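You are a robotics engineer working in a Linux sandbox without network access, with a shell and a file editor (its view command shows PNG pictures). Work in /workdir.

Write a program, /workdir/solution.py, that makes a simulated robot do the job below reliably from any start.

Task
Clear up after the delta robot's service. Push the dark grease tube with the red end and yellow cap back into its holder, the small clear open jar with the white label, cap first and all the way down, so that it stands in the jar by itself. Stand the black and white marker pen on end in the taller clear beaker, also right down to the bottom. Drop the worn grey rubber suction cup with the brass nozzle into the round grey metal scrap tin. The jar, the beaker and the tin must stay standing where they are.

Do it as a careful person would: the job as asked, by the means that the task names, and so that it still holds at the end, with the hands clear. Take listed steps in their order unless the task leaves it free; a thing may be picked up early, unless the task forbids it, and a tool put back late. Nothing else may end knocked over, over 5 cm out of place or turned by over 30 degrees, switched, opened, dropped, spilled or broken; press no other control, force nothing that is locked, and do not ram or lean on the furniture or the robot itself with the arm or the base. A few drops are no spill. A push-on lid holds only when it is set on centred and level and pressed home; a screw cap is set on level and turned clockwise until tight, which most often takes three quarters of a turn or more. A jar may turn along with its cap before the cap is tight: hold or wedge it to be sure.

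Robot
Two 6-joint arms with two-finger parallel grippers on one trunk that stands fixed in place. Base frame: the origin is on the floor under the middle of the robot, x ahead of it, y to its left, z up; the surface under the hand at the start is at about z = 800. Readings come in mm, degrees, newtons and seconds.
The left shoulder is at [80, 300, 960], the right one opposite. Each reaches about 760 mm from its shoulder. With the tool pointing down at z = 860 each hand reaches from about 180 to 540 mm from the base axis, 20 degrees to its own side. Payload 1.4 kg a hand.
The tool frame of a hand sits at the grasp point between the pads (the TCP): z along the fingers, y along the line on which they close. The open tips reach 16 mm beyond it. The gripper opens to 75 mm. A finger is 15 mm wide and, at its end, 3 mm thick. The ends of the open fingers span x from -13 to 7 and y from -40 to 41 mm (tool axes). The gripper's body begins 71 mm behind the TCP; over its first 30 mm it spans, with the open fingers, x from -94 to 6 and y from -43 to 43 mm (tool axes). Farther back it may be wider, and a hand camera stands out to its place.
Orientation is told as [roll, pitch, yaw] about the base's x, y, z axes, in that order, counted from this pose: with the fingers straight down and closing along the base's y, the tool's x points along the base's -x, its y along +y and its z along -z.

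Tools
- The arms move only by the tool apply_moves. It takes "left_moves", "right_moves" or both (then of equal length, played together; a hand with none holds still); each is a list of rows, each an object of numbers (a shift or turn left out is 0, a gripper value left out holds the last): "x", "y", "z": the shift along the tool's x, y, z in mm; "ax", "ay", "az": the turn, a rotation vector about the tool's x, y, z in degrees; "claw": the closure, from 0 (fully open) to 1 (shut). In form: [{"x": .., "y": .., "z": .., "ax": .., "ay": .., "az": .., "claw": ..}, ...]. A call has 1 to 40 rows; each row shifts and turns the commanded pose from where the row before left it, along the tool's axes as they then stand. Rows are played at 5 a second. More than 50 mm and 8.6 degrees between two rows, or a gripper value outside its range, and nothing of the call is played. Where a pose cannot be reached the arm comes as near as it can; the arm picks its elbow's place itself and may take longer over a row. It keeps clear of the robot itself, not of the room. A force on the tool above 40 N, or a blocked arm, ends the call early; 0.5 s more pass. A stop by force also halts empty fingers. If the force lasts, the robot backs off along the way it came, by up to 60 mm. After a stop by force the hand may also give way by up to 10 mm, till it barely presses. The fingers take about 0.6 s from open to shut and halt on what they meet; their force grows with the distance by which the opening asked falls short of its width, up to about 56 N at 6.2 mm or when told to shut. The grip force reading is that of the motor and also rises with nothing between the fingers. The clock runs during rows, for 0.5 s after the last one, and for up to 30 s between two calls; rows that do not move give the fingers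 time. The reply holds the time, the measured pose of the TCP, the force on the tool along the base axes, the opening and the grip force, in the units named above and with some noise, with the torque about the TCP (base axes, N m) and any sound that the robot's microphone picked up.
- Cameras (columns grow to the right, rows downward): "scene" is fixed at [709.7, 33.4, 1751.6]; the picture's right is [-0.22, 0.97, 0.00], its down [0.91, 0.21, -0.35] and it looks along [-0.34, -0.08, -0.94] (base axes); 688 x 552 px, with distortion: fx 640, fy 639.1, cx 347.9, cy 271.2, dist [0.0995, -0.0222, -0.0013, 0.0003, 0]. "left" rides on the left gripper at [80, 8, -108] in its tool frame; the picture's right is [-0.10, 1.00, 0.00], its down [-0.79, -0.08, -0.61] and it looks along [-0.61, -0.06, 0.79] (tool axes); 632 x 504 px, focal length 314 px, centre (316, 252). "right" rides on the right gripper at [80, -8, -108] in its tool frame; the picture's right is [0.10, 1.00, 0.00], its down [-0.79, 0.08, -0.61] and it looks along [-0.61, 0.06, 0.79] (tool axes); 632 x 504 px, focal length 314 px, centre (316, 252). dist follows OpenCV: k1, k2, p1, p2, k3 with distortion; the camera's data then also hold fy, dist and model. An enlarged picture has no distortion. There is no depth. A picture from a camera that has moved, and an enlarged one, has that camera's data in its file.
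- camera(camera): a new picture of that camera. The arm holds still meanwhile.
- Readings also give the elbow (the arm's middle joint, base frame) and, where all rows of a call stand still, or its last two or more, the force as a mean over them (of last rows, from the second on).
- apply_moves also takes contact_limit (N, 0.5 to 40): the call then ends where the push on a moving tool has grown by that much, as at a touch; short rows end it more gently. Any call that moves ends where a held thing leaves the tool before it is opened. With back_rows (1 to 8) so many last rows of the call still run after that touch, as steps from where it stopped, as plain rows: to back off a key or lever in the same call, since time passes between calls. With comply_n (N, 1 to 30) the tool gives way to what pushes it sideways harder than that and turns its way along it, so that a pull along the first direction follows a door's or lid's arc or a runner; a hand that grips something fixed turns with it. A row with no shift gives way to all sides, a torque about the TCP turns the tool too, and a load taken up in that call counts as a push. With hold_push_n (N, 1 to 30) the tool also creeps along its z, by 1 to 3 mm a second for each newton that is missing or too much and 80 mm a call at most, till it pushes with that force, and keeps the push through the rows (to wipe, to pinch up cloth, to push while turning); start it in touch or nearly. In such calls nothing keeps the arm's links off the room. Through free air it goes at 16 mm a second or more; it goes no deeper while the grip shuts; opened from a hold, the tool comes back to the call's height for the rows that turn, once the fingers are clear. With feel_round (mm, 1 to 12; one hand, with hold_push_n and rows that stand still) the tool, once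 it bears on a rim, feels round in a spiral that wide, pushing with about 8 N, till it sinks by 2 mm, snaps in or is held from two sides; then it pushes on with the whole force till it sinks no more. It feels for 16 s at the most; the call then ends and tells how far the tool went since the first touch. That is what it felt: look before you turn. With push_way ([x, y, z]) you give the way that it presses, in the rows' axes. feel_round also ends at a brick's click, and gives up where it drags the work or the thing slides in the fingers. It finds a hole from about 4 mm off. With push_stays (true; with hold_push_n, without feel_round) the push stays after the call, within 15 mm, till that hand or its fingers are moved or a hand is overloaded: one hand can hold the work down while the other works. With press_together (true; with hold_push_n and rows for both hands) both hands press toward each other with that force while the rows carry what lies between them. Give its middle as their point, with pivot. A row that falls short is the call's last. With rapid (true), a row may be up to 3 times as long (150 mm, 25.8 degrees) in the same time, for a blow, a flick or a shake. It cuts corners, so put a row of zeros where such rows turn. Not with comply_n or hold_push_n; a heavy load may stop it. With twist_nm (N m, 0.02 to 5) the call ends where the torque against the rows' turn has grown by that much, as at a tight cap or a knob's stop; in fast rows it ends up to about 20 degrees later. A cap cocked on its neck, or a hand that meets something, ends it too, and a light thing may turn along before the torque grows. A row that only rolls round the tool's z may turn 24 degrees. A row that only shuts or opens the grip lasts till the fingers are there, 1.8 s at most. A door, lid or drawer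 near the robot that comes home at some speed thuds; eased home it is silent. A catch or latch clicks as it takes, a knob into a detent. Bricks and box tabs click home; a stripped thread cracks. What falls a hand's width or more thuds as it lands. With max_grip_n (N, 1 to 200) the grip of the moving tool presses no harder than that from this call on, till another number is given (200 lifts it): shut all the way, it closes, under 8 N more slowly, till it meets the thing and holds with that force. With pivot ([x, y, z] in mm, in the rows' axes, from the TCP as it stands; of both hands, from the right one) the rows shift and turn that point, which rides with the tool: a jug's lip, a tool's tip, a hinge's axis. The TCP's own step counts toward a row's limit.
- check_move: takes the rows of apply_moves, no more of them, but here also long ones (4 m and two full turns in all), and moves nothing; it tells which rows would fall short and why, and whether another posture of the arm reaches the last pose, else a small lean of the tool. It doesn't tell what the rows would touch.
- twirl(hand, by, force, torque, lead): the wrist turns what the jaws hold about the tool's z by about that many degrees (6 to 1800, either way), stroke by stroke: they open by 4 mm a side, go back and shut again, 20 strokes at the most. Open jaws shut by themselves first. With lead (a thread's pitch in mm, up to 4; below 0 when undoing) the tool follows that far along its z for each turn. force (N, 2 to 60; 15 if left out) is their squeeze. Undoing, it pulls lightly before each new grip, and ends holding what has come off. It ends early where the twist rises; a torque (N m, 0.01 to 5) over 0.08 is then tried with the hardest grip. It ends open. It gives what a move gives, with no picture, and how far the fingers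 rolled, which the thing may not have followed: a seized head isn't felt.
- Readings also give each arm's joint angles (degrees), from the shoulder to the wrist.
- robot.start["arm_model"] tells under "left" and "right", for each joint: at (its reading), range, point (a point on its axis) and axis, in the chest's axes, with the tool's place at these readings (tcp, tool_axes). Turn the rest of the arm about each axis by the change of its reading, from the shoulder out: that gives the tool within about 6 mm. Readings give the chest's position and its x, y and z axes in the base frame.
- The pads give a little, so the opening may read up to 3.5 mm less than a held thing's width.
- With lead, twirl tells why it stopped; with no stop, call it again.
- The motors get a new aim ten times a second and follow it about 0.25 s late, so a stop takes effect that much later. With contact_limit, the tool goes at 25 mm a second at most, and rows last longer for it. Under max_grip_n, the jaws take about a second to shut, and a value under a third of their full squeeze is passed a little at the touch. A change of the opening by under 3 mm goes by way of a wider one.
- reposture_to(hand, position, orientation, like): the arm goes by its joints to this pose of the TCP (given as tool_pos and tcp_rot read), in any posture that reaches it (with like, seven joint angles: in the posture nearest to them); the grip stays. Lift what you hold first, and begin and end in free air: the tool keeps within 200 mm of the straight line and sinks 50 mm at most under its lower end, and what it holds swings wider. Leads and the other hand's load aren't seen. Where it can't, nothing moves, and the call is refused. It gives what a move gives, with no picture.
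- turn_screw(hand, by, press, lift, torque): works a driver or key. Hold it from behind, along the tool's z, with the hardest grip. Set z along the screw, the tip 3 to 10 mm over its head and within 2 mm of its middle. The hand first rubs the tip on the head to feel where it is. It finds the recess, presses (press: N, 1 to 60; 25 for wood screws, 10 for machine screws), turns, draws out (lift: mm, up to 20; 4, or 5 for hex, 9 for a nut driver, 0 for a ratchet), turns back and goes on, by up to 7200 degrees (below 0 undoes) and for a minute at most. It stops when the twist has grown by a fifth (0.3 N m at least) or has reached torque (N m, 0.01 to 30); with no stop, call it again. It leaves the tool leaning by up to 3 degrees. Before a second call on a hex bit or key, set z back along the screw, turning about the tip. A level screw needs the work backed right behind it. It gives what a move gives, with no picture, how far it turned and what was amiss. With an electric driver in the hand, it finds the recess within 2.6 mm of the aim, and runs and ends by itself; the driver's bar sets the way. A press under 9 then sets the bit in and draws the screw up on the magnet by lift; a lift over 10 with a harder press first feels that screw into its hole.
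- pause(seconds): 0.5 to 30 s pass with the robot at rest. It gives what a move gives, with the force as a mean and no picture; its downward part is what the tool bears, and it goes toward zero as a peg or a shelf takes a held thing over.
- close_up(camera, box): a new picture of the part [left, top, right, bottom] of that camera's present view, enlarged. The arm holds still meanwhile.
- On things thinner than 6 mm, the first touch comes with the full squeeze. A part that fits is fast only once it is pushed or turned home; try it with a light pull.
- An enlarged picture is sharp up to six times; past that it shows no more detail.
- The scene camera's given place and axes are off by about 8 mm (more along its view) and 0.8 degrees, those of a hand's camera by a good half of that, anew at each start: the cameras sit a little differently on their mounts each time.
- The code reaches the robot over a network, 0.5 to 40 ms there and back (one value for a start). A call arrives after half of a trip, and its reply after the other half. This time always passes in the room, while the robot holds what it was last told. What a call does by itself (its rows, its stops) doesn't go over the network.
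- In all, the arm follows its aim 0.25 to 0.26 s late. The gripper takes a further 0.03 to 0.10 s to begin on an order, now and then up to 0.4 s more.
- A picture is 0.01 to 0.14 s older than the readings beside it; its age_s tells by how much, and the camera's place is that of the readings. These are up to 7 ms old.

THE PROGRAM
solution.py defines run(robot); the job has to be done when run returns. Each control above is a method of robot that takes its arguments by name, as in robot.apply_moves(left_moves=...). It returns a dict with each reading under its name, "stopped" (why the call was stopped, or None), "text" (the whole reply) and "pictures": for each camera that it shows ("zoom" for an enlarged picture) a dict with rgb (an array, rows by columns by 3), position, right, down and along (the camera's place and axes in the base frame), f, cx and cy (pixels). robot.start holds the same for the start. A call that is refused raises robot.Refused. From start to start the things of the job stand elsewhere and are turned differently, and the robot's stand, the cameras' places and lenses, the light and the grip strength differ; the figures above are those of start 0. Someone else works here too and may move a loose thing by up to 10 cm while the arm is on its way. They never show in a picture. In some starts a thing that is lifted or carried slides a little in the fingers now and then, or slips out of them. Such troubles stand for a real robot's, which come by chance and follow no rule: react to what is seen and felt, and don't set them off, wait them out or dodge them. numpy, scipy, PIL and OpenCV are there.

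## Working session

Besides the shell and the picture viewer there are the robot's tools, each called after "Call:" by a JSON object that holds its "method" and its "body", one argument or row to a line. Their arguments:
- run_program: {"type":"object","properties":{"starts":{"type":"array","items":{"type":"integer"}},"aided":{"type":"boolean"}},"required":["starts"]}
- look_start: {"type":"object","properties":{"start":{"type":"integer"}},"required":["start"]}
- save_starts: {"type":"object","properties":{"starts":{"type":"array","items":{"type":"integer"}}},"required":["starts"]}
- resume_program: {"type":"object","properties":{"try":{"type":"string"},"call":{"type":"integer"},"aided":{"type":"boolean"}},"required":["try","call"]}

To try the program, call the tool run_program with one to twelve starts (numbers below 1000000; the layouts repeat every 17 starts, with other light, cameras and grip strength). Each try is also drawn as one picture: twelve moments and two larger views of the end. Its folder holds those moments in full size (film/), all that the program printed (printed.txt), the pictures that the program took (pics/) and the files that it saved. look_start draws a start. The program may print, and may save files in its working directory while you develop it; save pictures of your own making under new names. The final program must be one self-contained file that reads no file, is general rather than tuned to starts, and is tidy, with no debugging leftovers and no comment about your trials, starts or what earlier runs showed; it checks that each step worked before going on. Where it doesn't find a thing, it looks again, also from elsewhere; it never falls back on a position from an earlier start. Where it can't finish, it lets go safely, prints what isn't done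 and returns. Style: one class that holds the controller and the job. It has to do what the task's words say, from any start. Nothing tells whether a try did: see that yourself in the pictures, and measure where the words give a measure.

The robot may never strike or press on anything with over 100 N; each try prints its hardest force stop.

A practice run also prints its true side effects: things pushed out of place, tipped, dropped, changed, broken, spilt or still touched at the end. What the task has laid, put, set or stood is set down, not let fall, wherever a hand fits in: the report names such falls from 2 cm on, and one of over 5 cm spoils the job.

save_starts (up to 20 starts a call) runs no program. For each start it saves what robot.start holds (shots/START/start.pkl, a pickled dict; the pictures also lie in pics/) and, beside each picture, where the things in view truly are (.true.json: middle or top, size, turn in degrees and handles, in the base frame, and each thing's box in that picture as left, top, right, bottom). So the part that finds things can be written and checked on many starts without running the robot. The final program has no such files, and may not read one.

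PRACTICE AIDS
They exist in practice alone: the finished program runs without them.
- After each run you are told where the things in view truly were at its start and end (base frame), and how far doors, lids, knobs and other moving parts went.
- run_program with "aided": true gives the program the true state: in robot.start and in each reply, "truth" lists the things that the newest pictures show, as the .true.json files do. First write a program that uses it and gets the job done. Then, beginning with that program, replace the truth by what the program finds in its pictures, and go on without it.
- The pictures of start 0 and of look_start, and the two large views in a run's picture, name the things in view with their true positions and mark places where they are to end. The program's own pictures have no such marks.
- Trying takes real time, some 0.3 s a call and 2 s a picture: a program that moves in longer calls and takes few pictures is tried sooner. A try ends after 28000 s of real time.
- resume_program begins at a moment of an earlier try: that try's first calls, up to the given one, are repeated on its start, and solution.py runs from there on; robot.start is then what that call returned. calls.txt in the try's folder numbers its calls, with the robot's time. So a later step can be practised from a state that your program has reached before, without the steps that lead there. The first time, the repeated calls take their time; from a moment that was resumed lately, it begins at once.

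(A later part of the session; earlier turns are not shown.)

```bash
cd /workdir && cat src/p1.py src/p2.py
```

```text
"""Stands the grease tube in its jar and the marker pen in the beaker, and drops the suction cup into the scrap tin.

Things are found by matching the edges of their shapes in the pictures. One Kalman filter holds their poses together with
the errors of the cameras and the arms. Grasps, set-down poses and paths are chosen by reach and clearance.
Lengths are in mm, angles in degrees, poses are 4 x 4 matrices.
"""
from functools import lru_cache
from types import SimpleNamespace as Record

import cv2
import numpy as np
from scipy.spatial.transform import Rotation

TABLE = 800.0
WORKSPACE = ((270, 830), (-400, 400))
HANDS = {"left": 1, "right": -1}
HOLDERS = {"tube": "jar", "pen": "beaker", "cup": "tin"}
FLOOR = 4.0
FULL_GAP = 75.0
UP = np.array([0.0, 0.0, 1.0])
DOWNWARD = np.diag([-1.0, 1.0, -1.0])

# Solids round their own z: (z, half width, half thickness, paint from here on).
SHAPES = {
    "tube": [(0, 14.5, 14.5, "yellow"), (21.1, 14.5, 14.5, "print"), (22.1, 15.1, 15.1, "print"),
             (45, 15.4, 15.3, "print"), (65, 17.1, 13.9, "print"), (100, 21.3, 6.7, "print"), (118, 22, 2.6, "print"),
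             (129.3, 22.6, 1.3, "red"), (150, 23.8, 0.7, "red")],
    "pen": [(0, 7.1, 7.1, "black"), (3, 9, 9, "black"), (48.7, 8.8, 8.8, "white"), (48.8, 8.4, 8.4, "white"),
            (127.2, 8.2, 8.2, "black"), (135, 8, 8, "black")],
    "cup": [(0, 26, 26, "grey"), (1, 26, 26, "grey"), (9, 15, 15, "grey"), (15.3, 20, 20, "grey"), (22, 15, 15, "grey"),
            (27.2, 19.5, 19.5, "grey"), (34, 11, 11, "grey"), (36.5, 11, 11, "grey"), (36.6, 6.1, 6.1, "yellow"),
            (46, 5.8, 5.8, "yellow")],
    "jar": [(0, 33, 33, "glass"), (8, 36, 36, "glass"), (42, 36, 36, "glass"), (54, 27.5, 27.5, "glass"),
            (68, 27.5, 27.5, "glass")],
    "beaker": [(0, 30.7, 30.7, "glass"), (99.5, 38, 38, "glass")],
    "tin": [(0, 44.1, 44.1, "grey"), (60, 44.4, 44.4, "grey")],
}
# The jar's red ring (radius, height), and how high the wall of each holder hides what is behind it.
JAR_RING = (29.1, 52.5)
OPAQUE_WALL = {"jar": 50, "beaker": 0, "tin": 60}
# The outline of a finger as its own camera sees it: x, y beyond the pad, z in the tool frame.
FINGER = np.array([[8.5, 21.9, -52.2], [7.9, 12.9, -29.0], [7.2, 7.0, -13.0], [6.9, 2.4, 14.5], [5.9, 0.0, 14.7],
                   [-4.0, -0.2, 14.0], [-16.7, -0.4, -1.4], [-31.7, 0.7, -17.8]])
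# What an edge is looked for in: darkness, redness, yellowness, a step of either sign, a red line.
DARK, RED, YELLOW, EITHER, LINE = range(5)
FAINT = (0.12, 0.05, 0.05, 0.1, 0.1)
MIX = np.array([[-1 / 3, -1 / 3, -1 / 3], [1, -1, 0], [0.3, 0.7, -1]], np.float32)


# Poses

def unit(v):
    return v / (np.linalg.norm(v, axis=-1, keepdims=True) + 1e-12)


def frame(turn=np.eye(3), place=(0, 0, 0)):
    pose = np.zeros(np.broadcast_shapes(np.shape(turn)[:-2], np.shape(place)[:-1]) + (4, 4))
    pose[..., :3, :3], pose[..., :3, 3], pose[..., 3, 3] = turn, place, 1
    return pose


def turned(vectors):
    """The poses that turn by these rotation vectors."""
    matrices = Rotation.from_rotvec(np.reshape(vectors, (-1, 3)), degrees=True).as_matrix()
    return frame(matrices.reshape(np.shape(vectors)[:-1] + (3, 3)))


def about(axis, degrees):
    return turned(np.multiply.outer(degrees, np.eye(3)["xyz".index(axis)]))


def shifted(vectors):
    return frame(place=vectors)


def twist(v):
    """The pose of a shift and a rotation vector."""
    return shifted(v[..., :3]) @ turned(v[..., 3:])


def untwist(pose):
    turn = Rotation.from_matrix(pose[..., :3, :3].reshape(-1, 3, 3)).as_rotvec(degrees=True)
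    return np.concatenate([pose[..., :3, 3], turn.reshape(pose.shape[:-2] + (3,))], -1)


def inv(pose):
    return np.linalg.inv(pose)


def apply(pose, points):
    points = np.asarray(points, float)
    if points.ndim == 1:
        return pose[..., :3, :3] @ points + pose[..., :3, 3]
    return points @ np.swapaxes(pose[..., :3, :3], -1, -2) + pose[..., None, :3, 3]


def around(point, motion):
    """The motion, made about a point instead of the origin."""
    return shifted(point) @ motion @ shifted(-point)


def pointing(heading, pitch):
    """The tool with its fingers closing level, leaning by pitch from straight down towards heading."""
    return about("z", heading) @ about("y", -np.asarray(pitch, float)) @ frame(DOWNWARD)


def between(start, end, shares):
    """Poses on the straight way from start to end."""
    return start @ twist(np.multiply.outer(shares, untwist(inv(start) @ end)))


def bearing(v):
    return np.degrees(np.arctan2(v[1], v[0]))


def apart(a, b):
    """The distance and the angle between poses."""
    step = untwist(inv(a) @ b)
    return np.linalg.norm(step[..., :3], axis=-1), np.linalg.norm(step[..., 3:], axis=-1)


# Shapes

@lru_cache
def profile(name):
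    return np.array([row[:3] for row in SHAPES[name]], float).T


def length(name):
    return SHAPES[name][-1][0]


def middle(name):
    return UP * (length(name) / 2 if name in SHAPES else -10)


def extent(name):
    z, wide, _ = profile(name)
    return np.hypot(z - z[-1] / 2, wide).max()


def circle(z, wide, thick, count):
    """Points on an ellipse round z and their tangents."""
    a = np.arange(count) * 2 * np.pi / count
    return (np.c_[wide * np.cos(a), thick * np.sin(a), np.full(count, z)],
            unit(np.c_[-wide * np.sin(a), thick * np.cos(a), np.zeros(count)]))


def march(name, eye, points, step):
    """Walks through a shape along the rays from eye: distance, height and radius as a share of the shape's."""
    z, wide, thick = profile(name)
    rays = unit(points - eye)
    far = ((middle(name) - eye) * rays).sum(1)[:, None] + np.arange(-extent(name), extent(name), step)
    x, y, h = (eye[i] + rays[:, i, None] * far for i in range(3))
    radius = np.hypot(x / np.interp(h, z, wide), y / np.interp(h, z, thick))
    return far, h, np.where((h >= 0) & (h <= z[-1]), radius, np.inf)


def paint_seen(name, eye, points):
    """The row of SHAPES that the rays from eye through the points meet first, or -1."""
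    _, h, radius = march(name, eye, points, 0.8)
    first = h[np.arange(len(h)), (radius <= 1).argmax(1)]
    return np.where(radius.min(1) <= 1, np.searchsorted(profile(name)[0], first, "right") - 1, -1)


def hides(name, eye, points):
    """Which of the points a thing hides from eye, all in its own axes."""
    far, h, radius = march(name, eye, points, 2.0)
    solid = (radius <= 1) & (far < np.linalg.norm(points - eye, axis=1)[:, None] - 2)
    if name in OPAQUE_WALL:
        solid &= (radius > 0.93) & (h < OPAQUE_WALL[name])
    return solid.any(1)


def distance_to(name, points):
    """How far points, given in a thing's axes, are from it; a holder counts as its wall."""
    z, wide, thick = profile(name)
    x, y, h = np.abs(points[..., 0]), points[..., 1], points[..., 2]
    nearest = np.inf
    for offset in (-12, 0, 12) if name in ("cup", "jar") else (0,):
        level = np.clip(h + offset, 0, z[-1])
        radius = np.interp(level, z, thick)
        beside = np.hypot(np.maximum(x - np.interp(level, z, wide - thick), 0), y) - radius
        nearest = np.minimum(nearest, np.hypot(beside if name in OPAQUE_WALL else np.maximum(beside, 0), h - level))
    return nearest


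def filling(name):
    """Balls (x, y, z, radius) that roughly fill a thing."""
    z, wide, thick = profile(name)
    heights = np.linspace(10, z[-1] - 8, int(z[-1] / 14))
    radii = np.maximum(np.interp(heights, z, thick), 19 if name == "cup" else 6)
    sides = np.maximum(np.interp(heights, z, wide) - radii, 0)
    return np.unique(np.concatenate([np.c_[way * sides, 0 * sides, heights, radii] for way in (1, -1)]) + 0.0, axis=0)


def lowest(name, pose):
    """The height of a thing's lowest point."""
    rings = np.concatenate([circle(*row, 16)[0] for row in profile(name).T])
    return apply(pose, rings)[..., 2].min(-1)


def resting(name):
    """The poses in which a thing may rest on the table, with its middle over the origin."""
    standing, lying = np.eye(4)[None], about("z", np.arange(0, 360, 6 if name == "pen" else 10))
    poses = {"tube": [about("z", np.arange(0, 180, 20)), lying @ about("x", 90)],
             "pen": [lying @ about("x", 90), np.stack([np.eye(4), about("x", 180)])],
             "cup": [standing, lying[::2] @ about("x", 103)]}.get(name, [standing])
    poses = [group @ shifted(-middle(name)) for group in poses]
    return [shifted(np.outer(TABLE - lowest(name, group), UP)) @ group for group in poses]


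def settled(name, pose):
    """The pose put down on the table, and upright if it nearly is."""
    if abs(pose[2, 2]) > 0.95:
        pose = shifted(pose[:3, 3]) @ about("z", bearing(pose[:3, 0])) @ about("x", 0 if pose[2, 2] > 0 else 180)
    return shifted(UP * (TABLE - lowest(name, pose))) @ pose


# Edges

def edge_kind(a, b):
    """How the edge between two paints shows: its kind, and +1 or -1 for the side that has more of it."""
    order = (("yellow", YELLOW), ("red", RED), ("black", DARK), ("grey", DARK), ("glass", DARK), ("print", EITHER))
    for paint, kind in order:
        if a != b and paint in (a, b) and {a, b} != {"red", "print"}:
            return kind, 1 if a == paint else -1
    return (EITHER, 1) if {a, b} == {"white", None} else (-1, 0)


def edges_of(name, points, across, kinds):
    weights = np.bincount(kinds)[kinds] ** -0.5 * np.where(kinds == EITHER, 0.7, 1)
    return Record(points=points, across=across, kinds=kinds, weights=weights / weights.sum(),
                  floor=0.2 if name == "beaker" else 1)


@lru_cache(8192)
def outline(name, eye):
    """The edges of a thing as seen from eye, in its own axes."""
    eye = np.array(eye)
    if name == "fingers":
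        lines = [(FINGER + [0, FULL_GAP / 2, 0]) * [1, side, 1] for side in (1, -1)]
        lines = np.stack([lines[0], lines[1][::-1]])
        along = np.repeat(np.diff(lines, axis=1).reshape(-1, 3), 4, 0)
        points = np.repeat(lines[:, :-1].reshape(-1, 3), 4, 0) + along * (np.arange(len(along))[:, None] % 4 + 0.5) / 4
        return edges_of(name, points, unit(np.cross(along, points - eye)), np.full(len(points), DARK))
    if name == "jar":
        points, tangents = circle(JAR_RING[1], JAR_RING[0], JAR_RING[0], 60)
        return edges_of(name, points, unit(np.cross(tangents, points - eye)), np.full(60, LINE))
    z, wide, thick = profile(name)
    parts = [circle(*row, int(12 + row[1] * 1.2)) for row in zip(z, wide, thick)]
    for i in np.flatnonzero(np.diff(z) > 3):
        low, tangents = circle(z[i], wide[i], thick[i], 180)
        along = circle(z[i + 1], wide[i + 1], thick[i + 1], 180)[0] - low
        count = int(np.ceil((z[i + 1] - z[i]) / 6))
        for share in (np.arange(count) + 0.5) / count:
            points = low + share * along
            facing = (np.cross(tangents, along) * (eye - points)).sum(1) > 0
            limb = facing != np.roll(facing, 1)
            parts.append((points[limb], unit(along[limb])))
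    points, tangents = (np.concatenate(part) for part in zip(*parts))
    across = unit(np.cross(tangents, points - eye))
    paints = [row[3] for row in SHAPES[name]] + [None]
    sides = [paint_seen(name, eye, points + way * across) for way in (0.7, -0.7)]
    kinds, signs = np.array([edge_kind(paints[a], paints[b]) for a, b in zip(*sides)]).T
    if name in OPAQUE_WALL:
        rim = (points[:, 2] == z[-1]) & (kinds < 0)
        kinds[rim], signs[rim] = EITHER, 1
    spots = np.round(unit(points - eye) * np.linalg.norm(eye - middle(name)) / 2)
    keep = np.flatnonzero(kinds >= 0)
    keep = keep[np.unique(np.c_[spots, kinds][keep], axis=0, return_index=True)[1]]
    return edges_of(name, points[keep], (across * signs[:, None])[keep], kinds[keep])


def edges_seen(name, pose, rounding, others=()):
    """The outline of a thing at a pose in the camera's axes; what other things (name, pose) hide gets no weight."""
    eye = inv(pose)[:3, 3] - middle(name)
    step = 2 ** np.round(np.log2(np.linalg.norm(eye) * rounding))
    edges = outline(name, tuple(np.round(eye / step) * step + middle(name)))
    weights = edges.weights.copy()
    for other, place in others:
        weights[hides(other, inv(place)[:3, 3], apply(inv(place) @ pose, edges.points))] = 0
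    return Record(**{**vars(edges), "weights": weights})


# Pictures

def make_view(picture):
    """A picture, scaled so that plain light surfaces read 1, with its camera and a mask of what is free to see."""
    rgb = picture["rgb"].astype(np.float32)
    sample = rgb[::4, ::4].reshape(-1, 3)
    tint = np.log(sample[:, ::2] + 8) - np.log(sample[:, 1:2] + 8)
    plain = sample[(np.abs(tint).max(1) < 0.25) & (sample[:, 1] > np.percentile(sample[:, 1], 55))]
    rgb /= np.median(plain, axis=0) if len(plain) > 50 else rgb.mean() + 1
    free = np.zeros(rgb.shape[:2], np.uint8)
    free[3:-3, 3:-3] = 1
    axes = Rotation.from_matrix(np.c_[picture["right"], picture["down"], picture["along"]]).as_matrix()
    return Record(rgb=rgb, free=free, given=frame(axes, picture["position"]), f=picture["f"], cx=picture["cx"],
                  fy=picture.get("fy", picture["f"]), cy=picture["cy"], dist=picture.get("dist", np.zeros(5)))


def pixels(view, points):
    """Where points, given in the camera's axes, lie in its picture."""
    depth = np.maximum(points[..., 2], 1e-3)
    x, y = points[..., 0] / depth, points[..., 1] / depth
    k1, k2, p1, p2, k3 = view.dist
    r = np.minimum(x * x + y * y, 2.0)
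    gain = 1 + r * (k1 + r * (k2 + r * k3))
    x, y = x * gain + 2 * p1 * x * y + p2 * (r + 2 * x * x), y * gain + p1 * (r + 2 * y * y) + 2 * p2 * x * y
    return np.clip(np.stack([view.f * x + view.cx - 0.5, view.fy * y + view.cy - 0.5], -1), -9000, 9000)


def cover(view, balls, margin):
    """Marks what the hull of these balls, given in the camera's axes, hides."""
    ways = unit(np.array(np.meshgrid(*[(-1, 0, 1)] * 3)).reshape(3, -1).T)
    points = (balls[:, None, :3] + (balls[:, None, 3:] + margin) * ways).reshape(-1, 3)
    points = points[points[:, 2] > 10]
    if len(points):
        cv2.fillConvexPoly(view.free, cv2.convexHull(pixels(view, points).astype(np.int32)), 0)


def facing_sheet(centre):
    """A sheet through a point in the camera's axes, square to the line of sight."""
    z = unit(centre)
    x = unit(np.cross([0, 1, 0], z))
    return frame(np.c_[x, np.cross(z, x), z], centre)


def cut_out(view, sheet, half, grain):
    """The picture laid on a square sheet (a pose in the camera's axes), grain mm to a pixel, with its slopes."""
    size = int(half / grain)
    ticks = np.arange(-size, size + 1) * grain
    x, y = np.meshgrid(ticks, ticks)
    where = pixels(view, apply(sheet, np.stack([x, y, 0 * x], -1))).astype(np.float32)
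    dense = np.clip(np.linalg.norm(where[size, size + 1] - where[size, size]), 0.1, 10)
    source = cv2.GaussianBlur(view.rgb, (0, 0), 0.45 * dense) if dense > 1.3 else view.rgb
    blur = max(1.0, 1.0 / dense)
    rgb = cv2.remap(source, where, None, cv2.INTER_CUBIC, borderMode=cv2.BORDER_REPLICATE)
    rgb = cv2.GaussianBlur(rgb, (0, 0), blur * 0.8)
    level = cv2.GaussianBlur(rgb.mean(2), (0, 0), 6 * blur) + 0.15
    mixed = rgb @ MIX.T
    dx, dy = (cv2.Sobel(mixed, cv2.CV_32F, *order) * (blur * 0.4) / level[..., None] for order in ((1, 0), (0, 1)))
    width = max(blur * 0.7, 1.0 / grain)
    red = cv2.GaussianBlur(mixed[..., RED], (0, 0), width)
    bends = [cv2.Sobel(red, cv2.CV_32F, *order) * (width ** 2 * -1.5) / level for order in ((2, 0), (1, 1), (0, 2))]
    return Record(rgb=rgb, free=cv2.remap(view.free, where, None, cv2.INTER_NEAREST), dx=dx, dy=dy, bends=bends,
                  sheet=sheet, grain=grain, size=size, blur=blur, maps={})


def on_sheet(sheet, points):
    """Where points, given in the camera's axes, appear on a sheet."""
    back = inv(sheet)
    eye = back[:3, 3]
    rays = apply(back, points) - eye
    return eye[:2] - rays[..., :2] * eye[2] / rays[..., 2:]


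def drawn(patch, pose, edges):
    """The places and the normals of edges in a patch."""
    points, across = apply(pose, edges.points), edges.across @ pose[:3, :3].T
    spots, ahead, aside = on_sheet(patch.sheet, np.stack([points, points + np.cross(unit(points), across), points + across]))
    normals = unit(ahead - spots)[:, ::-1] * [1, -1]
    return spots / patch.grain + patch.size, normals * np.sign((normals * (aside - spots)).sum(1))[:, None]


def response(patch, kind, nx, ny, floor, pick=lambda image: image):
    """How strong an edge of this kind and normal is, and how well it fits, from 0 to 1."""
    if kind == LINE:
        xx, xy, yy = (pick(image) for image in patch.bends)
        strength = xx * nx * nx + 2 * xy * nx * ny + yy * ny * ny
        total = np.abs(xx + yy) + np.abs(xx + yy - strength)
    else:
        dx, dy = (pick(image[..., kind % EITHER]) for image in (patch.dx, patch.dy))
        strength, total = dx * nx + dy * ny, np.hypot(dx, dy)
        strength = np.abs(strength) if kind == EITHER else strength
    return strength, np.clip(strength / (total + 1e-6), 0, 1) ** 4 * total ** 2 / (total ** 2 + (floor * FAINT[kind]) ** 2)


def slide(patch, pose, edges, reach):
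    """Slides edges over a patch by up to reach; gives the best score and its shift along the sheet."""
    spots, normals = drawn(patch, pose, edges)
    ways = np.round(np.arctan2(normals[:, 1], normals[:, 0]) / (np.pi / 8)).astype(int) % 16
    reach = int(reach / patch.grain)
    total = np.zeros((2 * reach + 1, 2 * reach + 1), np.float32)
    inside = (np.abs(spots - patch.size).max(1) < patch.size - reach) & (edges.weights > 0)
    rows = np.c_[np.round(spots), ways, edges.kinds][inside].astype(int).tolist()
    for (x, y, way, kind), weight in zip(rows, edges.weights[inside].tolist()):
        key = kind, way, edges.floor
        if key not in patch.maps:
            fit = response(patch, kind, float(np.cos(way * np.pi / 8)), float(np.sin(way * np.pi / 8)), edges.floor)[1]
            patch.maps[key] = np.where(patch.free > 0, cv2.dilate(fit, np.ones((2, 2))), 0.25).astype(np.float32)
        total += weight * patch.maps[key][y - reach:y + reach + 1, x - reach:x + reach + 1]
    y, x = np.unravel_index(total.argmax(), total.shape)
    return total[y, x] + 0.25 * edges.weights[~inside].sum(), np.array([x - reach, y - reach, 0]) * patch.grain


def trace(patch, pose, edges, reach):
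    """Looks for each edge within reach; gives the planes through the camera that hold it, its fit and its weight."""
    spots, normals = drawn(patch, pose, edges)
    reach = max(reach / patch.grain, 1.5 * patch.blur)
    steps = np.linspace(-reach, reach, 2 * int(reach * 2) + 1)
    where = (spots[:, None] + steps[:, None] * normals[:, None]).astype(np.float32)
    strength, fit = np.zeros((2,) + where.shape[:2])
    for kind in set(edges.kinds):
        own = edges.kinds == kind
        strength[own], fit[own] = response(patch, kind, normals[own, :1], normals[own, 1:], edges.floor,
                                           lambda image: cv2.remap(image, where[own], None, cv2.INTER_LINEAR))
    free = cv2.remap(patch.free, where, None, cv2.INTER_NEAREST)[:, len(steps) // 2]
    left, centre, right = strength[:, :-2], strength[:, 1:-1], strength[:, 2:]
    peaks = ((centre >= left) & (centre > right)) * fit[:, 1:-1]
    best = (peaks * np.sqrt(np.abs(centre)) / (1 + (steps[1:-1] / reach) ** 2)).argmax(1)
    left, centre, right, peaks = (a[np.arange(len(best)), best] for a in (left, centre, right, peaks))
    fraction = np.clip(0.5 * (right - left) / (2 * centre - left - right + 1e-9), -1, 1)
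    found = spots + (steps[best + 1] + (steps[1] - steps[0]) * fraction)[:, None] * normals
    ends = [apply(patch.sheet, np.c_[(p - patch.size) * patch.grain, np.zeros(len(p))])
            for p in (found, found + normals[:, ::-1] * [1, -1])]
    return unit(np.cross(*ends)), peaks, edges.weights * free


def sight_doubt(name, pose):
    """The covariance of a thing's apparent distance from a camera, which its size tells only roughly."""
    sight = np.r_[0.02 * (inv(pose)[:3, 3] - middle(name)), 0, 0, 0]
    return np.outer(sight, sight)


def match(view, name, expected, doubt, others=()):
    """Fits a thing near its expected pose in the camera's axes, within doubt (a covariance about its middle).

    Gives the pose, how firmly the edges hold it and which way they pull, the share of them in sight and their score.
    """
    centre = middle(name)
    spot = apply(expected, centre)
    if spot[2] < 30 or np.abs(pixels(view, spot) / view.free.shape[::-1] - 0.5).max() > 0.75:
        return Record(seen=0, score=0)
    sheet = facing_sheet(spot)
    aside = sheet[:3, :2].T @ expected[:3, :3]
    edges = edges_seen(name, expected, 0.05, others)
    spots = on_sheet(sheet, apply(expected, edges.points))
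    size = min(np.abs(spots).max() * 1.15 + 10, 180)
    reach = min(3 * np.sqrt(np.linalg.eigvalsh(aside @ doubt[:3, :3] @ aside.T).max()) + 3, 110)
    patch = cut_out(view, sheet, size + reach, 1.5)
    firmness = np.linalg.inv(doubt)

    def posed(change):
        return expected @ around(centre, twist(change))

    draws = np.random.default_rng(0).standard_normal((12, 6)) @ np.linalg.cholesky(doubt).T
    draws[:, :3] -= draws[:, :3] @ aside.T @ aside
    smear = np.percentile(np.abs(on_sheet(sheet, apply(posed(draws), edges.points)) - spots), 90)
    change, scale = np.zeros(6), 1.0
    while True:
        tried = []
        for guess in change + scale * np.r_[np.zeros((1, 6)), draws, -draws][:25 if smear * scale > 1.5 else 1]:
            pose = posed(guess)
            score, shift = slide(patch, pose, edges if smear < 8 else edges_seen(name, pose, 0.15, others), reach)
            guess[:3] += shift[:2] @ aside * np.linalg.norm(apply(pose, centre)) / np.linalg.norm(spot)
            tried.append((score - 0.002 * min(guess @ firmness @ guess, 50), guess))
        change, scale, reach = max(tried, key=lambda entry: entry[0])[1], scale * 0.45, min(reach, 4 + smear * scale)
        if smear * scale < 1.5:
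            break

    pose = posed(change)
    noise = max(0.5, 0.6 * np.linalg.norm(spot) / view.f)
    patch = cut_out(view, facing_sheet(apply(pose, centre)), size, 0.6)
    for reach in (3, 2, 1.5, 1.2):
        edges = edges_seen(name, pose, 0.02, others)
        planes, fit, weights = trace(patch, pose, edges, reach)
        for _ in range(3):
            misses, normals = (apply(pose, edges.points) * planes).sum(1), planes @ pose[:3, :3]
            slopes = np.c_[normals, np.radians(np.cross(edges.points - centre, normals))]
            trust = 12 * weights * fit ** 2 / (noise ** 2 + (misses / reach * 1.5) ** 2)
            held_by, pull = slopes.T * trust @ slopes, -slopes.T @ (trust * misses)
            change = untwist(around(-centre, inv(expected) @ pose))
            step = np.linalg.solve(held_by + firmness, pull - firmness @ change)
            pose = pose @ around(centre, twist(step))
    score = (weights * fit / (1 + (misses / (2 * noise)) ** 4)).sum() / (weights.sum() + 0.03)
    return Record(pose=pose, firmness=held_by, pull=pull - held_by @ step, seen=weights.sum(), score=score)


def sweep(view, camera, name, poses):
    """Tries a thing in these resting poses all over the workspace; gives the best places, best first."""
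    (near, far), (right, left) = WORKSPACE
    height = poses[0, 2, 3] + poses[0, 2, 2] * length(name) / 2
    sheet = inv(camera) @ shifted([(near + far) / 2, (right + left) / 2, height])
    patch = cut_out(view, sheet, (left - right) / 2 + 200, 2.0)
    relief = np.abs(apply(poses[0], outline(name, (300, 300, 900)).points)[:, 2] - height).max()
    reach = np.clip(3 * (camera[2, 3] - height) / (relief + 1), 15, 100)
    found = []
    for x in np.arange(near + reach, far + reach, 2 * reach):
        for y in np.arange(right + reach, left + reach, 2 * reach):
            cell = np.round(on_sheet(sheet, apply(inv(camera), [x, y, height])) / patch.grain).astype(int) + patch.size
            span = int(reach / patch.grain)
            if patch.free[cell[1] - span:cell[1] + span, cell[0] - span:cell[0] + span].any():
                for pose in inv(camera) @ shifted([x, y, 0]) @ poses:
                    score, shift = slide(patch, pose, edges_seen(name, pose, 0.15), reach + 2)
                    found.append((score, shifted(shift) @ camera @ pose))
    places = []
    for _, pose in sorted(found, key=lambda entry: -entry[0]):
        spot = apply(pose, middle(name))
        if sum(np.linalg.norm(spot - apply(other, middle(name))) < 25 for other in places) < min(len(poses), 2):
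            places.append(pose)
            if len(places) == 5:
                break
    return places
```

```bash
cd /workdir && cat src/p3.py src/p4.py
```

```text
# Arms

def motions(arm, angles):
    """How each link has moved from where the arm's model has it, at these joint angles."""
    links = around(arm.points, turned((angles - arm.at)[..., None] * arm.axes))
    for joint in range(1, 6):
        links[..., joint, :, :] = links[..., joint - 1, :, :] @ links[..., joint, :, :]
    return links


def tool_at(arm, angles):
    return motions(arm, angles)[..., 5, :, :] @ arm.tool


def make_arm(model, chest):
    """The six real joints of an arm, restated with the tool straight down so that all axes lie along the base's."""
    at, limits, points, axes = (np.delete(np.array(model[key], float), 2, 0) for key in ("at", "range", "point", "axis"))
    axes_of_tool = Rotation.from_matrix(np.transpose(model["tool_axes"])).as_matrix()
    arm = Record(at=at, points=points + chest, axes=unit(axes), tool=frame(axes_of_tool, np.add(model["tcp"], chest)))
    square = np.array([0, 30, 90, 60, 90, 0.0])
    links = motions(arm, square)
    points = apply(links, arm.points[:, None])[:, 0]
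    points[4:] = points[5, 0], points[0, 1], points[4, 2]
    return Record(at=square, points=points, axes=np.round((links[:, :3, :3] @ arm.axes[..., None])[..., 0]),
                  tool=links[5] @ arm.tool, limits=limits)


def solve(arm, poses):
    """The joint angles, elbow up, that bring the tool to these poses."""
    motion = poses @ inv(arm.tool)
    wrist = apply(motion, arm.points[5]) - arm.points[0]
    swing = np.degrees(np.arctan2(wrist[..., 1], wrist[..., 0]))
    rest = about("z", -swing) @ motion
    tip = np.arctan2(rest[..., 0, 2], rest[..., 2, 2])
    side, roll = -np.arcsin(np.clip(rest[..., 1, 2], -1, 1)), np.arctan2(rest[..., 1, 0], rest[..., 1, 1])
    flat = (arm.points - arm.points[0]) @ [1, 0, 1j]
    upper, fore, last = np.diff(flat[1:5])
    span = np.hypot(wrist[..., 0], wrist[..., 1]) + 1j * wrist[..., 2] - last * np.exp(-1j * tip) - flat[1]
    bend = np.arccos(np.clip((abs(span) ** 2 - abs(upper) ** 2 - abs(fore) ** 2) / (2 * abs(upper * fore)), -1, 1))
    elbow = bend + np.angle(fore / upper)
    shoulder = np.angle((upper + fore * np.exp(-1j * elbow)) / span)
    turns = np.stack([np.radians(swing), shoulder, elbow, tip - shoulder - elbow, side, roll], -1)
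    return arm.at + np.degrees(turns) * arm.axes.sum(1)


def slack(arm, angles):
    """How many degrees are left to the nearest joint limit or to a nearly straight elbow."""
    straight = angles[..., 2] - arm.at[2] - np.degrees(np.angle(np.divide(*np.diff(arm.points[3:0:-1] @ [1, 0, 1j]))))
    return np.minimum(np.minimum(angles - arm.limits[:, 0], arm.limits[:, 1] - angles).min(-1), (straight - 15) / 2)


def torques(arm, angles):
    """The torque of the arm's own weight on each joint, in N m."""
    links = motions(arm, angles)
    centres = np.r_[arm.points[:1], (arm.points[1:3] + arm.points[2:4]) / 2, arm.points[4:], [apply(arm.tool, [-40, 0, -85])]]
    centres, points = (apply(links, p[:, None])[:, 0] / 1000 for p in (centres, arm.points))
    weights = np.outer([0, 1.4, 1.0, 0.45, 0.4, 0.7], -9.81 * UP)
    return np.array([np.cross(centres[j:] - points[j], weights[j:]).sum(0) @ links[j, :3, :3] @ arm.axes[j] for j in range(6)])


def hand_parts(gap):
    """The convex parts of a hand in its tool frame, each as balls (x, y, z, radius)."""
    parts = []
    for side in (1, -1):
        rods = [np.linspace((tip, 3, 13, 3), (root, 12, -60, 12), 8) for tip, root in ((4, -5), (0, -28), (-2, -50), (-3, -72))]
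        parts.append((np.concatenate(rods) + [0, gap / 2, 0, 0]) * [1, side, 1, 1])
    body = [(x, y, -88, 20) for x in (-13, -44, -74) for y in (-32, 0, 32)]
    motor, stalk = [(-44, 0, -125, 35), (-44, 0, -167, 38)], np.linspace((5, 0, -128, 11), (62, 0, -118, 11), 4)
    return parts + [np.array(part, float) for part in (body, motor, stalk, [(84, 0, -113, 20)])]


def placed(pose, balls):
    centres = apply(pose, balls[..., :3])
    return np.concatenate([centres, np.broadcast_to(balls[..., 3:], centres.shape[:-1] + (1,))], -1)


def arm_parts(arm, angles, gap):
    """The convex parts of an arm and its hand in the base frame."""
    links = motions(arm, angles)
    parts = [placed(links[..., 5, :, :] @ arm.tool, part) for part in hand_parts(gap)]
    for joint, count in ((1, 5), (2, 7), (3, 2)):
        rod = np.c_[np.linspace(arm.points[joint], arm.points[joint + 1], count), np.full(count, 40)]
        parts.append(placed(links[..., joint, :, :], rod))
    return parts


# Grasps

# Mean and deviation of each arm's errors: its camera's mount, its foot, its joints' zeros, their give under
# the arm's weight (degrees for each N m), and the play of the tool, which changes as the arm moves.
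ARM_ERRORS = {
    "mount": (np.zeros(6), [2.7, 2.7, 6, 0.35, 0.35, 0.35]),
    "foot": ([0, 0, 0, 0, -0.5, 0], [6, 6, 6, 0.7, 0.7, 0.6]),
    "zeros": (np.zeros(6), [0.3, 0.8, 1.7, 1.7, 1.7, 1.7]),
    "give": ([0, 0.04, 0.06, 0.2, 0.65, 0], [0.01, 0.1, 0.12, 0.3, 0.45, 0.4]),
    "play": (np.zeros(6), [2, 2, 2, 0.25, 0.25, 0.25]),
}
SCENE_ERRORS = (9, 9, 18, 0.9, 0.9, 0.9)
HELD_DOUBT = (2, 1, 2, 2, 3, 2)
# Where along its axis a thing may be held, and with what force.
HOLDS = {"tube": (105,), "pen": (18, 117), "cup": (30, 21)}
SQUEEZE = {"tube": 25, "pen": 30, "cup": 25}
# How a thing may lean and how far over its holder's floor it may be let go, and how much the fingers then open.
SETTINGS = {"tube": ((0,), (0,)), "pen": ((-15, -7, 0, 7, 15), (0,)), "cup": (range(-110, 31, 10), (12, 22, 34, 46, 60))}
RELEASE = {"tube": 30, "pen": 24, "cup": 14}
STANDOFF, HOVER, PRESS, ATTEMPTS = 70, 25, 6, 6
# The control panel's top, with how far its case and its keys reach beyond that top's edges.
PANEL = Record(width=239, height=62, rim=7, corners=((9, 10, 2), (-17, -16, 14)))
MAP_CORNER, MAP_CELL, TRAY_HEIGHT = np.array([320, -200]), 4, 32
# The least score of a match that is believed.
GOOD = {"tube": 0.42, "pen": 0.55, "cup": 0.45, "jar": 0.4, "beaker": 0.6, "tin": 0.38}


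def headings_for(name, pose):
    """The headings from which level fingers can close on a thing."""
    if abs(pose[2, 2]) < 0.8:
        return bearing(pose[:3, 2]) + np.arange(0, 360, 15 if name == "cup" else 180)
    return bearing(pose[:3, 0]) + np.arange(0, 360, 90) if name == "tube" else np.arange(0, 360, 15)


def grasp_pose(name, pose, heading, pitch, hold):
    """The tool round a thing, hold mm along its axis, with the fingertips just off what it rests on."""
    tool = shifted(apply(pose, np.multiply.outer(hold, UP))) @ pointing(heading, pitch)
    tips = apply(tool, [[6, 0, 15], [-4, 0, 15]])[..., 2].min(-1)
    short = np.maximum(max(lowest(name, pose), TABLE) + 2 - tips, 0) / np.cos(np.radians(pitch))
    return backed(tool, short)


def width_in(name, held):
    """The width between the pads of a thing that lies at this pose in the tool frame."""
    z, wide, thick = profile(name)
    back = inv(held)
    wide, thick = (np.interp(back[2, 3], z, half) for half in (wide, thick))
    return 42.0 if name == "cup" else 2 * np.hypot(wide * back[0, 1], thick * back[1, 1])


def backed(pose, distance):
    return pose @ shifted(np.multiply.outer(distance, -UP))


def raised(pose, height):
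    return shifted(np.multiply.outer(height, UP)) @ pose


def withdrawn(tool):
    return raised(backed(tool, 55), 12)


def centred(name, held):
    """A thing's pose in the tool frame once the fingers have drawn it squarely between them."""
    if name == "cup":
        return shifted([0, -apply(held, middle(name))[1], 0]) @ held
    crossing = apply(held, UP * inv(held)[2, 3])
    squared = turned(np.degrees(np.cross(held[:3, 2], unit(held[:3, 2] * [1, 0, 1]))))
    return shifted([0, -crossing[1], 0]) @ around(crossing, squared) @ held


def foot_of(name, held):
    """The point of a held thing that goes over the middle of its holder, and the way up from it, in the tool frame."""
    if name == "cup":
        return apply(held, middle(name)), -UP
    if name == "pen" and inv(held)[2, 3] < length(name) / 2:
        return apply(held, UP * length(name)), -held[:3, 2]
    return held[:3, 3], held[:3, 2]


def setting_pose(name, held, holder, heading, lean, drop):
    """The tool that holds a thing, leaning by lean, drop mm over the middle of its holder's floor."""
    foot, up = foot_of(name, held)
    ahead = unit(np.cross([0, 1, 0], up))
    tool = about("z", heading) @ about("y", lean) @ frame(np.array([ahead, np.cross(up, ahead), up]))
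    place = holder[:3, 3] - apply(tool, foot)
    place[..., 2] = holder[2, 3] + FLOOR + drop - lowest(name, tool @ held)
    return shifted(place) @ tool


def poses_inside(name, holder):
    """The poses that the tube or the pen may take in its holder, and the deviations round them."""
    if name == "tube":
        poses, deviations = about("z", np.arange(0, 180, 30)), (4, 4, 2, 4, 4, 10)
    else:
        poses = np.r_[np.eye(4)[None], about("z", np.arange(0, 360, 45)) @ shifted([-11, 0, 3]) @ about("y", 21)]
        poses, deviations = np.r_[poses, poses @ around(middle(name), about("x", 180))], (6, 6, 2, 5, 5, 1)
    return shifted(holder[:3, 3] + UP * FLOOR) @ poses, deviations


def stands_inside(name, pose, holder):
    """Whether a thing at this pose stands on its holder's floor: the tube on its cap, the pen on either end."""
    ends = apply(pose, np.outer([0, length(name)], UP)) - holder[:3, 3]
    foot = ends[ends[:, 2].argmin() if name == "pen" else 0]
    return foot[2] < FLOOR + 15 and np.linalg.norm(foot[:2]) < profile(HOLDERS[name])[1, 0] and abs(pose[2, 2]) > 0.8


def crowding(room):
    """The cost of little clearance."""
    return np.maximum(22 - room, 0) ** 2 / 15


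def other_hand(hand):
    return "left" if hand == "right" else "right"


def grid(*choices):
    return [axis.ravel() for axis in np.meshgrid(*choices)]


# Surroundings

def panel_in(view, camera):
    """The pose of the end of the control panel's dark top, found by the light rim round it."""
    sheet = inv(camera) @ shifted([600, -260, TABLE + PANEL.height])
    steps, half = np.linspace(-1, 1, 30), PANEL.width / 2
    sides = [np.c_[half * steps, 0 * steps], *(np.c_[half * side + 0 * steps, 80 * (steps - 1)] for side in (1, -1))]
    points = np.pad(np.concatenate(sides), ((0, 0), (0, 1)))
    inward = np.repeat([[0, -1, 0], [-1, 0, 0], [1, 0, 0]], len(steps), 0)
    kinds = np.full(2 * len(points), DARK)
    edges = edges_of("panel", np.r_[points, points - PANEL.rim * inward], np.r_[inward, -inward], kinds)
    patch = cut_out(view, sheet, 340, 2.0)
    fits = [(*slide(patch, sheet @ turn, edges, 160), turn) for turn in about("z", np.arange(-4, 5))]
    _, shift, turn = max(fits, key=lambda fit: fit[0])
    return camera @ sheet @ shifted(shift) @ turn


def distance_to_panel(points):
    """How far points, given in the panel's axes, are from its case and from the field of its keys."""
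    beyond = np.stack([np.abs(points[..., 0]) - PANEL.width / 2, points[..., 1], points[..., 2]], -1)
    return np.min([np.linalg.norm(np.maximum(beyond - corner, 0), axis=-1) for corner in PANEL.corners], 0)


def trays_in(view, camera, things):
    """A map of the distances to the red and blue trays."""
    view = Record(**{**vars(view), "free": cv2.erode(view.free, np.ones((7, 7)))})
    for name, pose in things.items():
        cover(view, placed(inv(camera) @ pose, filling(name)), 16)
    red, green, blue = np.moveaxis(cv2.GaussianBlur(view.rgb, (0, 0), 1), 2, 0)
    coloured = view.free * ((red > 1.6 * green + 0.05) | (blue > 1.12 * green + 0.05))
    x, y = MAP_CORNER[:, None, None] + MAP_CELL * np.mgrid[:130, :200]
    where = pixels(view, apply(inv(camera), np.stack([x, y, np.full(x.shape, TABLE + TRAY_HEIGHT - 7)], -1)))
    marked = cv2.remap(coloured, where.astype(np.float32), None, cv2.INTER_NEAREST)
    marked, free = cv2.morphologyEx(marked, cv2.MORPH_OPEN, np.ones((3, 3))), np.ones(x.shape, np.uint8)
    for hull in map(cv2.convexHull, cv2.findContours(marked, cv2.RETR_EXTERNAL, cv2.CHAIN_APPROX_SIMPLE)[0]):
        if hull[:, 0, 1].min() > 5 and cv2.contourArea(hull) > 200:
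            cv2.fillConvexPoly(free, hull, 0)
    return MAP_CELL * np.clip(cv2.distanceTransform(free, cv2.DIST_L2, 5) - 1, 0, 100)


def dark_spot(view, tin):
    """The radius of the largest dark spot on the light floor of the tin, whose pose is given in the camera's axes."""
    patch = cut_out(view, tin @ shifted(UP * FLOOR), 70, 1.0)
    y, x = np.mgrid[-70:71, -70:71]
    floor = np.stack([x, y, np.full(x.shape, FLOOR)], -1).reshape(-1, 3)
    seen = (np.hypot(x, y) < 41) & (patch.free > 0) & ~hides("tin", inv(tin)[:3, 3], floor).reshape(x.shape)
    grey = patch.rgb.mean(2)
    light = np.median(grey[np.hypot(x, y) > 65]) + np.percentile(np.r_[grey[seen], 0], 90)
    return cv2.distanceTransform((seen & (grey < 0.35 * light)).astype(np.uint8), cv2.DIST_L2, 5).max()


class Job:
    """The controller: what it knows of the robot and the things, how it looks and moves, and the job itself."""

    def __init__(self, robot):
        self.robot = robot
        start = robot.start
        self.arms = {hand: make_arm(start["arm_model"][hand], np.array(start["chest position"])) for hand in HANDS}
        blocks = {"scene": (np.zeros(6), SCENE_ERRORS), **{name: (np.zeros(6), np.ones(6)) for name in SHAPES},
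                  **{(hand, part): errors for hand in HANDS for part, errors in ARM_ERRORS.items()}}
        self.slots = {key: slice(6 * i, 6 * i + 6) for i, key in enumerate(blocks)}
        self.state = np.concatenate([mean for mean, _ in blocks.values()])
        self.doubt = np.diag(np.concatenate([deviation for _, deviation in blocks.values()]) ** 2)
        self.things, self.taken_from, self.put_away, self.reading, self.gap = {}, {}, set(), {}, {}
        self.panel = self.trays = None
        self.read(start)
        self.aim = dict(self.reading)
        self.lenses = {camera: make_view(picture) for camera, picture in start["pictures"].items()}
        self.mounts = {hand: inv(self.reading[hand]) @ self.lenses[hand].given for hand in HANDS}

    # What is believed

    def read(self, reply):
        for hand in HANDS:
            turn = Rotation.from_euler("xyz", reply[hand + "_tcp_rot"], degrees=True).as_matrix() @ DOWNWARD
            reading = frame(turn, reply[hand + "_tool_pos"])
            shift, angle = apart(self.reading.get(hand, reading), reading)
            kept, slot = np.exp(-shift / 150 - angle / 40), self.slots[hand, "play"]
            self.state[slot] *= kept
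            self.doubt[slot] *= kept
            self.doubt[:, slot] *= kept
            self.doubt[slot, slot] += np.diag(np.square(ARM_ERRORS["play"][1])) * (1 - kept ** 2)
            self.reading[hand], self.gap[hand] = reading, reply[hand + "_finger_gap"]

    def tool(self, hand, state=None, reading=None):
        """Where the tool truly is when it reads so."""
        arm, state = self.arms[hand], self.state if state is None else state
        foot, zeros, give, play = (state[..., self.slots[hand, part]] for part in ("foot", "zeros", "give", "play"))
        angles = solve(arm, self.reading[hand] if reading is None else reading)
        bent = tool_at(arm, angles + zeros + give * torques(arm, angles))
        return around(arm.points[0], twist(foot)) @ bent @ twist(play)

    def reading_for(self, hand, pose):
        reading = pose
        for _ in range(3):
            reading = reading @ inv(self.tool(hand, reading=reading)) @ pose
        return reading

    def camera(self, camera, state=None):
        state = self.state if state is None else state
        if camera == "scene":
            return self.lenses[camera].given @ twist(state[..., self.slots[camera]])
        return self.tool(camera, state) @ self.mounts[camera] @ twist(state[..., self.slots[camera, "mount"]])

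    def pose(self, name, state=None):
        state = self.state if state is None else state
        thing = self.things[name]
        pose = thing.pose @ around(middle(name), twist(state[..., self.slots[name]]))
        return self.tool(thing.hand, state) @ pose if thing.hand else pose

    def in_camera(self, camera, name, state):
        pose = self.tool(camera, state) if name == "fingers" else self.pose(name, state)
        return inv(self.camera(camera, state)) @ pose

    def holding(self, name):
        """The hand that holds a thing, or None."""
        return self.things[name].hand if name in self.things else None

    def load(self, hand):
        """The name of what this hand holds and its pose in the tool frame, or None."""
        for name, thing in self.things.items():
            if thing.hand == hand:
                return name, inv(self.tool(hand)) @ self.pose(name)
        return None

    def own_axes(self, name, pose, deviations):
        """The covariance, in a thing's own axes, of deviations along and about the axes that its pose is given in."""
        axes = np.kron(np.eye(2), pose[:3, :3])
        doubt = axes.T * np.square(deviations) @ axes
        if name != "tube":
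            doubt[5], doubt[:, 5], doubt[5, 5] = 0, 0, 0.01
        return doubt

    def believe(self, name, pose, deviations, hand=None):
        """Starts afresh on a thing; a held thing's pose is given in its hand's tool frame."""
        slot = self.slots[name]
        self.things[name] = Record(pose=pose, hand=hand)
        self.state[slot], self.doubt[slot], self.doubt[:, slot] = 0, 0, 0
        self.loosen(name, deviations)

    def loosen(self, name, deviations):
        slot = self.slots[name]
        self.doubt[slot, slot] += self.own_axes(name, self.things[name].pose, deviations)

    def linearise(self, view, name, pose, state):
        """How a thing should lie off this pose in a camera, how that varies with the state, and its covariance."""
        probes = state + 0.01 * np.eye(len(state) + 1, len(state), -1)
        offsets = untwist(around(-middle(name), inv(pose) @ self.in_camera(view.camera, name, probes)))
        slopes = (offsets[1:] - offsets[0]).T / 0.01
        unmodelled = np.eye(6) * 0.01 if name == "fingers" else np.eye(6) * 0.12 + sight_doubt(name, pose)
        return offsets[0], slopes, slopes @ self.doubt @ slopes.T + unmodelled

    def absorb(self, view, name, found, gate=30):
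        """Takes a match into the filter, unless it is too far from what is believed."""
        state = self.state
        for _ in range(3):
            offset, slopes, spread = self.linearise(view, name, found.pose, state)
            offset = offset + slopes @ (self.state - state)
            firmness = np.linalg.inv(spread)
            left = np.linalg.inv(found.firmness + firmness)
            change = left @ (found.pull - found.firmness @ offset)
            gain = self.doubt @ slopes.T @ firmness
            state = self.state + gain @ change
        if change @ firmness @ change + (offset + change) @ found.firmness @ (offset + change) > gate:
            return False
        self.state, self.doubt = state, self.doubt - gain @ (spread - left) @ gain.T
        self.doubt = (self.doubt + self.doubt.T) / 2
        return True

    # Looking

    def picture(self, camera, name=None):
        """A new view, enlarged round a thing if one is named, with the robot masked out."""
        if name:
            lens, centre = self.lenses[camera], apply(self.in_camera(camera, name, self.state), middle(name))
            size = np.array(lens.free.shape[::-1])
            half = size / 2 * np.clip((extent(name) + 40) * lens.f / max(centre[2], 1) / (size[1] / 2), 0.2, 1)
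            spot = np.clip(pixels(lens, centre), half, size - half)
            box = [int(edge) for edge in np.r_[spot - half, spot + half]]
            view = make_view(self.robot.close_up(camera=camera, box=box)["pictures"]["zoom"])
        else:
            view = make_view(self.robot.camera(camera=camera)["pictures"][camera])
        return self.masked(view, camera)

    def masked(self, view, camera):
        view.camera = camera
        if camera in HANDS:
            self.reading[camera] = view.given @ inv(self.mounts[camera])
        for hand, arm in self.arms.items():
            tool = self.tool(hand)
            if hand == camera:
                parts = [placed(tool, part) for part in hand_parts(self.gap[hand])[:4]]
            else:
                parts = arm_parts(arm, solve(arm, tool), self.gap[hand])
            for part in parts:
                cover(view, placed(inv(self.camera(camera)), part), 1 if hand == camera else 6)
        return view

    def screens(self, view, name):
        """The other things, which may hide this one, as (name, pose in the camera's axes)."""
        back = inv(self.camera(view.camera))
        return [(other, back @ self.pose(other)) for other in self.things if other not in (name, "beaker")]

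    def fit(self, view, name, leeway=None):
        """Matches a thing round where it is believed to be, with more leeway if given."""
        expected = self.in_camera(view.camera, name, self.state)
        spread = self.linearise(view, name, expected, self.state)[2]
        if leeway is not None:
            spread = spread + self.own_axes(name, self.things[name].pose, leeway)
        return match(view, name, expected, spread, [] if name == "fingers" else self.screens(view, name))

    def learn(self, view, skip=()):
        """Refines the beliefs from all things that show clearly in a view, the clearest first."""
        fits = {name: self.fit(view, name) for name in self.things if name not in skip}
        clear = [name for name, found in fits.items() if found.seen > 0.5 and found.score > GOOD[name] + 0.05]
        for name in sorted(clear, key=lambda name: -fits[name].seen * (fits[name].score - GOOD[name])):
            self.absorb(view, name, fits[name], gate=20)

    def check(self, view, name):
        """Tells whether a thing is "there", has "moved" a little, is "gone", or is "hidden" in this view."""
        leeway = (8, 1, 8, 2, 10, 2) if self.things[name].hand else (12, 12, 0.5, 0.5, 0.5, 8)
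        near, wide = self.fit(view, name), self.fit(view, name, leeway)
        better = wide.seen > 0.35 and wide.score > max(near.score + 0.1, GOOD[name] + 0.05)
        if not better and near.seen > 0.25 and near.score > GOOD[name] and self.absorb(view, name, near):
            return "there"
        if wide.seen > 0.35 and wide.score > GOOD[name] + 0.05:
            self.loosen(name, np.multiply(leeway, 2))
            self.absorb(view, name, wide, gate=np.inf)
            return "moved"
        return "gone" if near.seen > 0.6 else "hidden"

    def candidates(self, view, name, poses, deviations, scaled=True):
        """Matches a thing round each of these poses, at a free scale or not; gives the plausible fits, best first."""
        camera, screens, ranked = self.camera(view.camera), self.screens(view, name), []
        for pose in poses:
            expected = inv(camera) @ pose
            doubt = self.own_axes(name, pose, deviations) + scaled * sight_doubt(name, expected)
            found = match(view, name, expected, doubt, screens)
            if found.seen > 0.35 and found.score > GOOD[name] * 0.8:
                ranked.append((found.score * found.seen ** 0.3, camera @ found.pose))
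        return sorted(ranked, key=lambda entry: -entry[0])

    def confirm(self, camera, name, pose, deviations):
        """Believes a thing to be at a pose if an enlarged picture bears that out."""
        self.believe(name, pose, deviations)
        view = self.picture(camera, name)
        expected = self.in_camera(camera, name, self.state)
        doubt = self.own_axes(name, pose, np.minimum(deviations, (4, 4, 4, 8, 8, 8))) + sight_doubt(name, expected)
        found = match(view, name, expected, doubt, self.screens(view, name))
        if found.seen > 0.35 and found.score > GOOD[name] and self.absorb(view, name, found, gate=np.inf):
            return True
        del self.things[name]
        return False

    def find(self, view, name):
        """Searches the whole workspace in a view for a thing at rest."""
        self.things.pop(name, None)
        camera, ranked = self.camera(view.camera), []
        holders = [(self.pose(other)[:2, 3], profile(other)[1, 0]) for other in HOLDERS.values() if other in self.things]
        for poses in resting(name):
            places = [pose for pose in sweep(view, camera, name, poses)
                      if all(np.linalg.norm(apply(pose, middle(name))[:2] - spot) > radius for spot, radius in holders)]
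            ranked += self.candidates(view, name, places, (2, 2, 0.3, 0.7, 0.7, 7))
            if ranked and max(score for score, _ in ranked) > GOOD[name] + 0.15:
                break
        for _, pose in sorted(ranked, key=lambda entry: -entry[0])[:3]:
            level = 0.3 if abs(pose[2, 2]) > 0.95 or name == "pen" else 5
            if self.confirm(view.camera, name, settled(name, pose), (40, 40, level, level, level, 10)):
                return True
        return False
```

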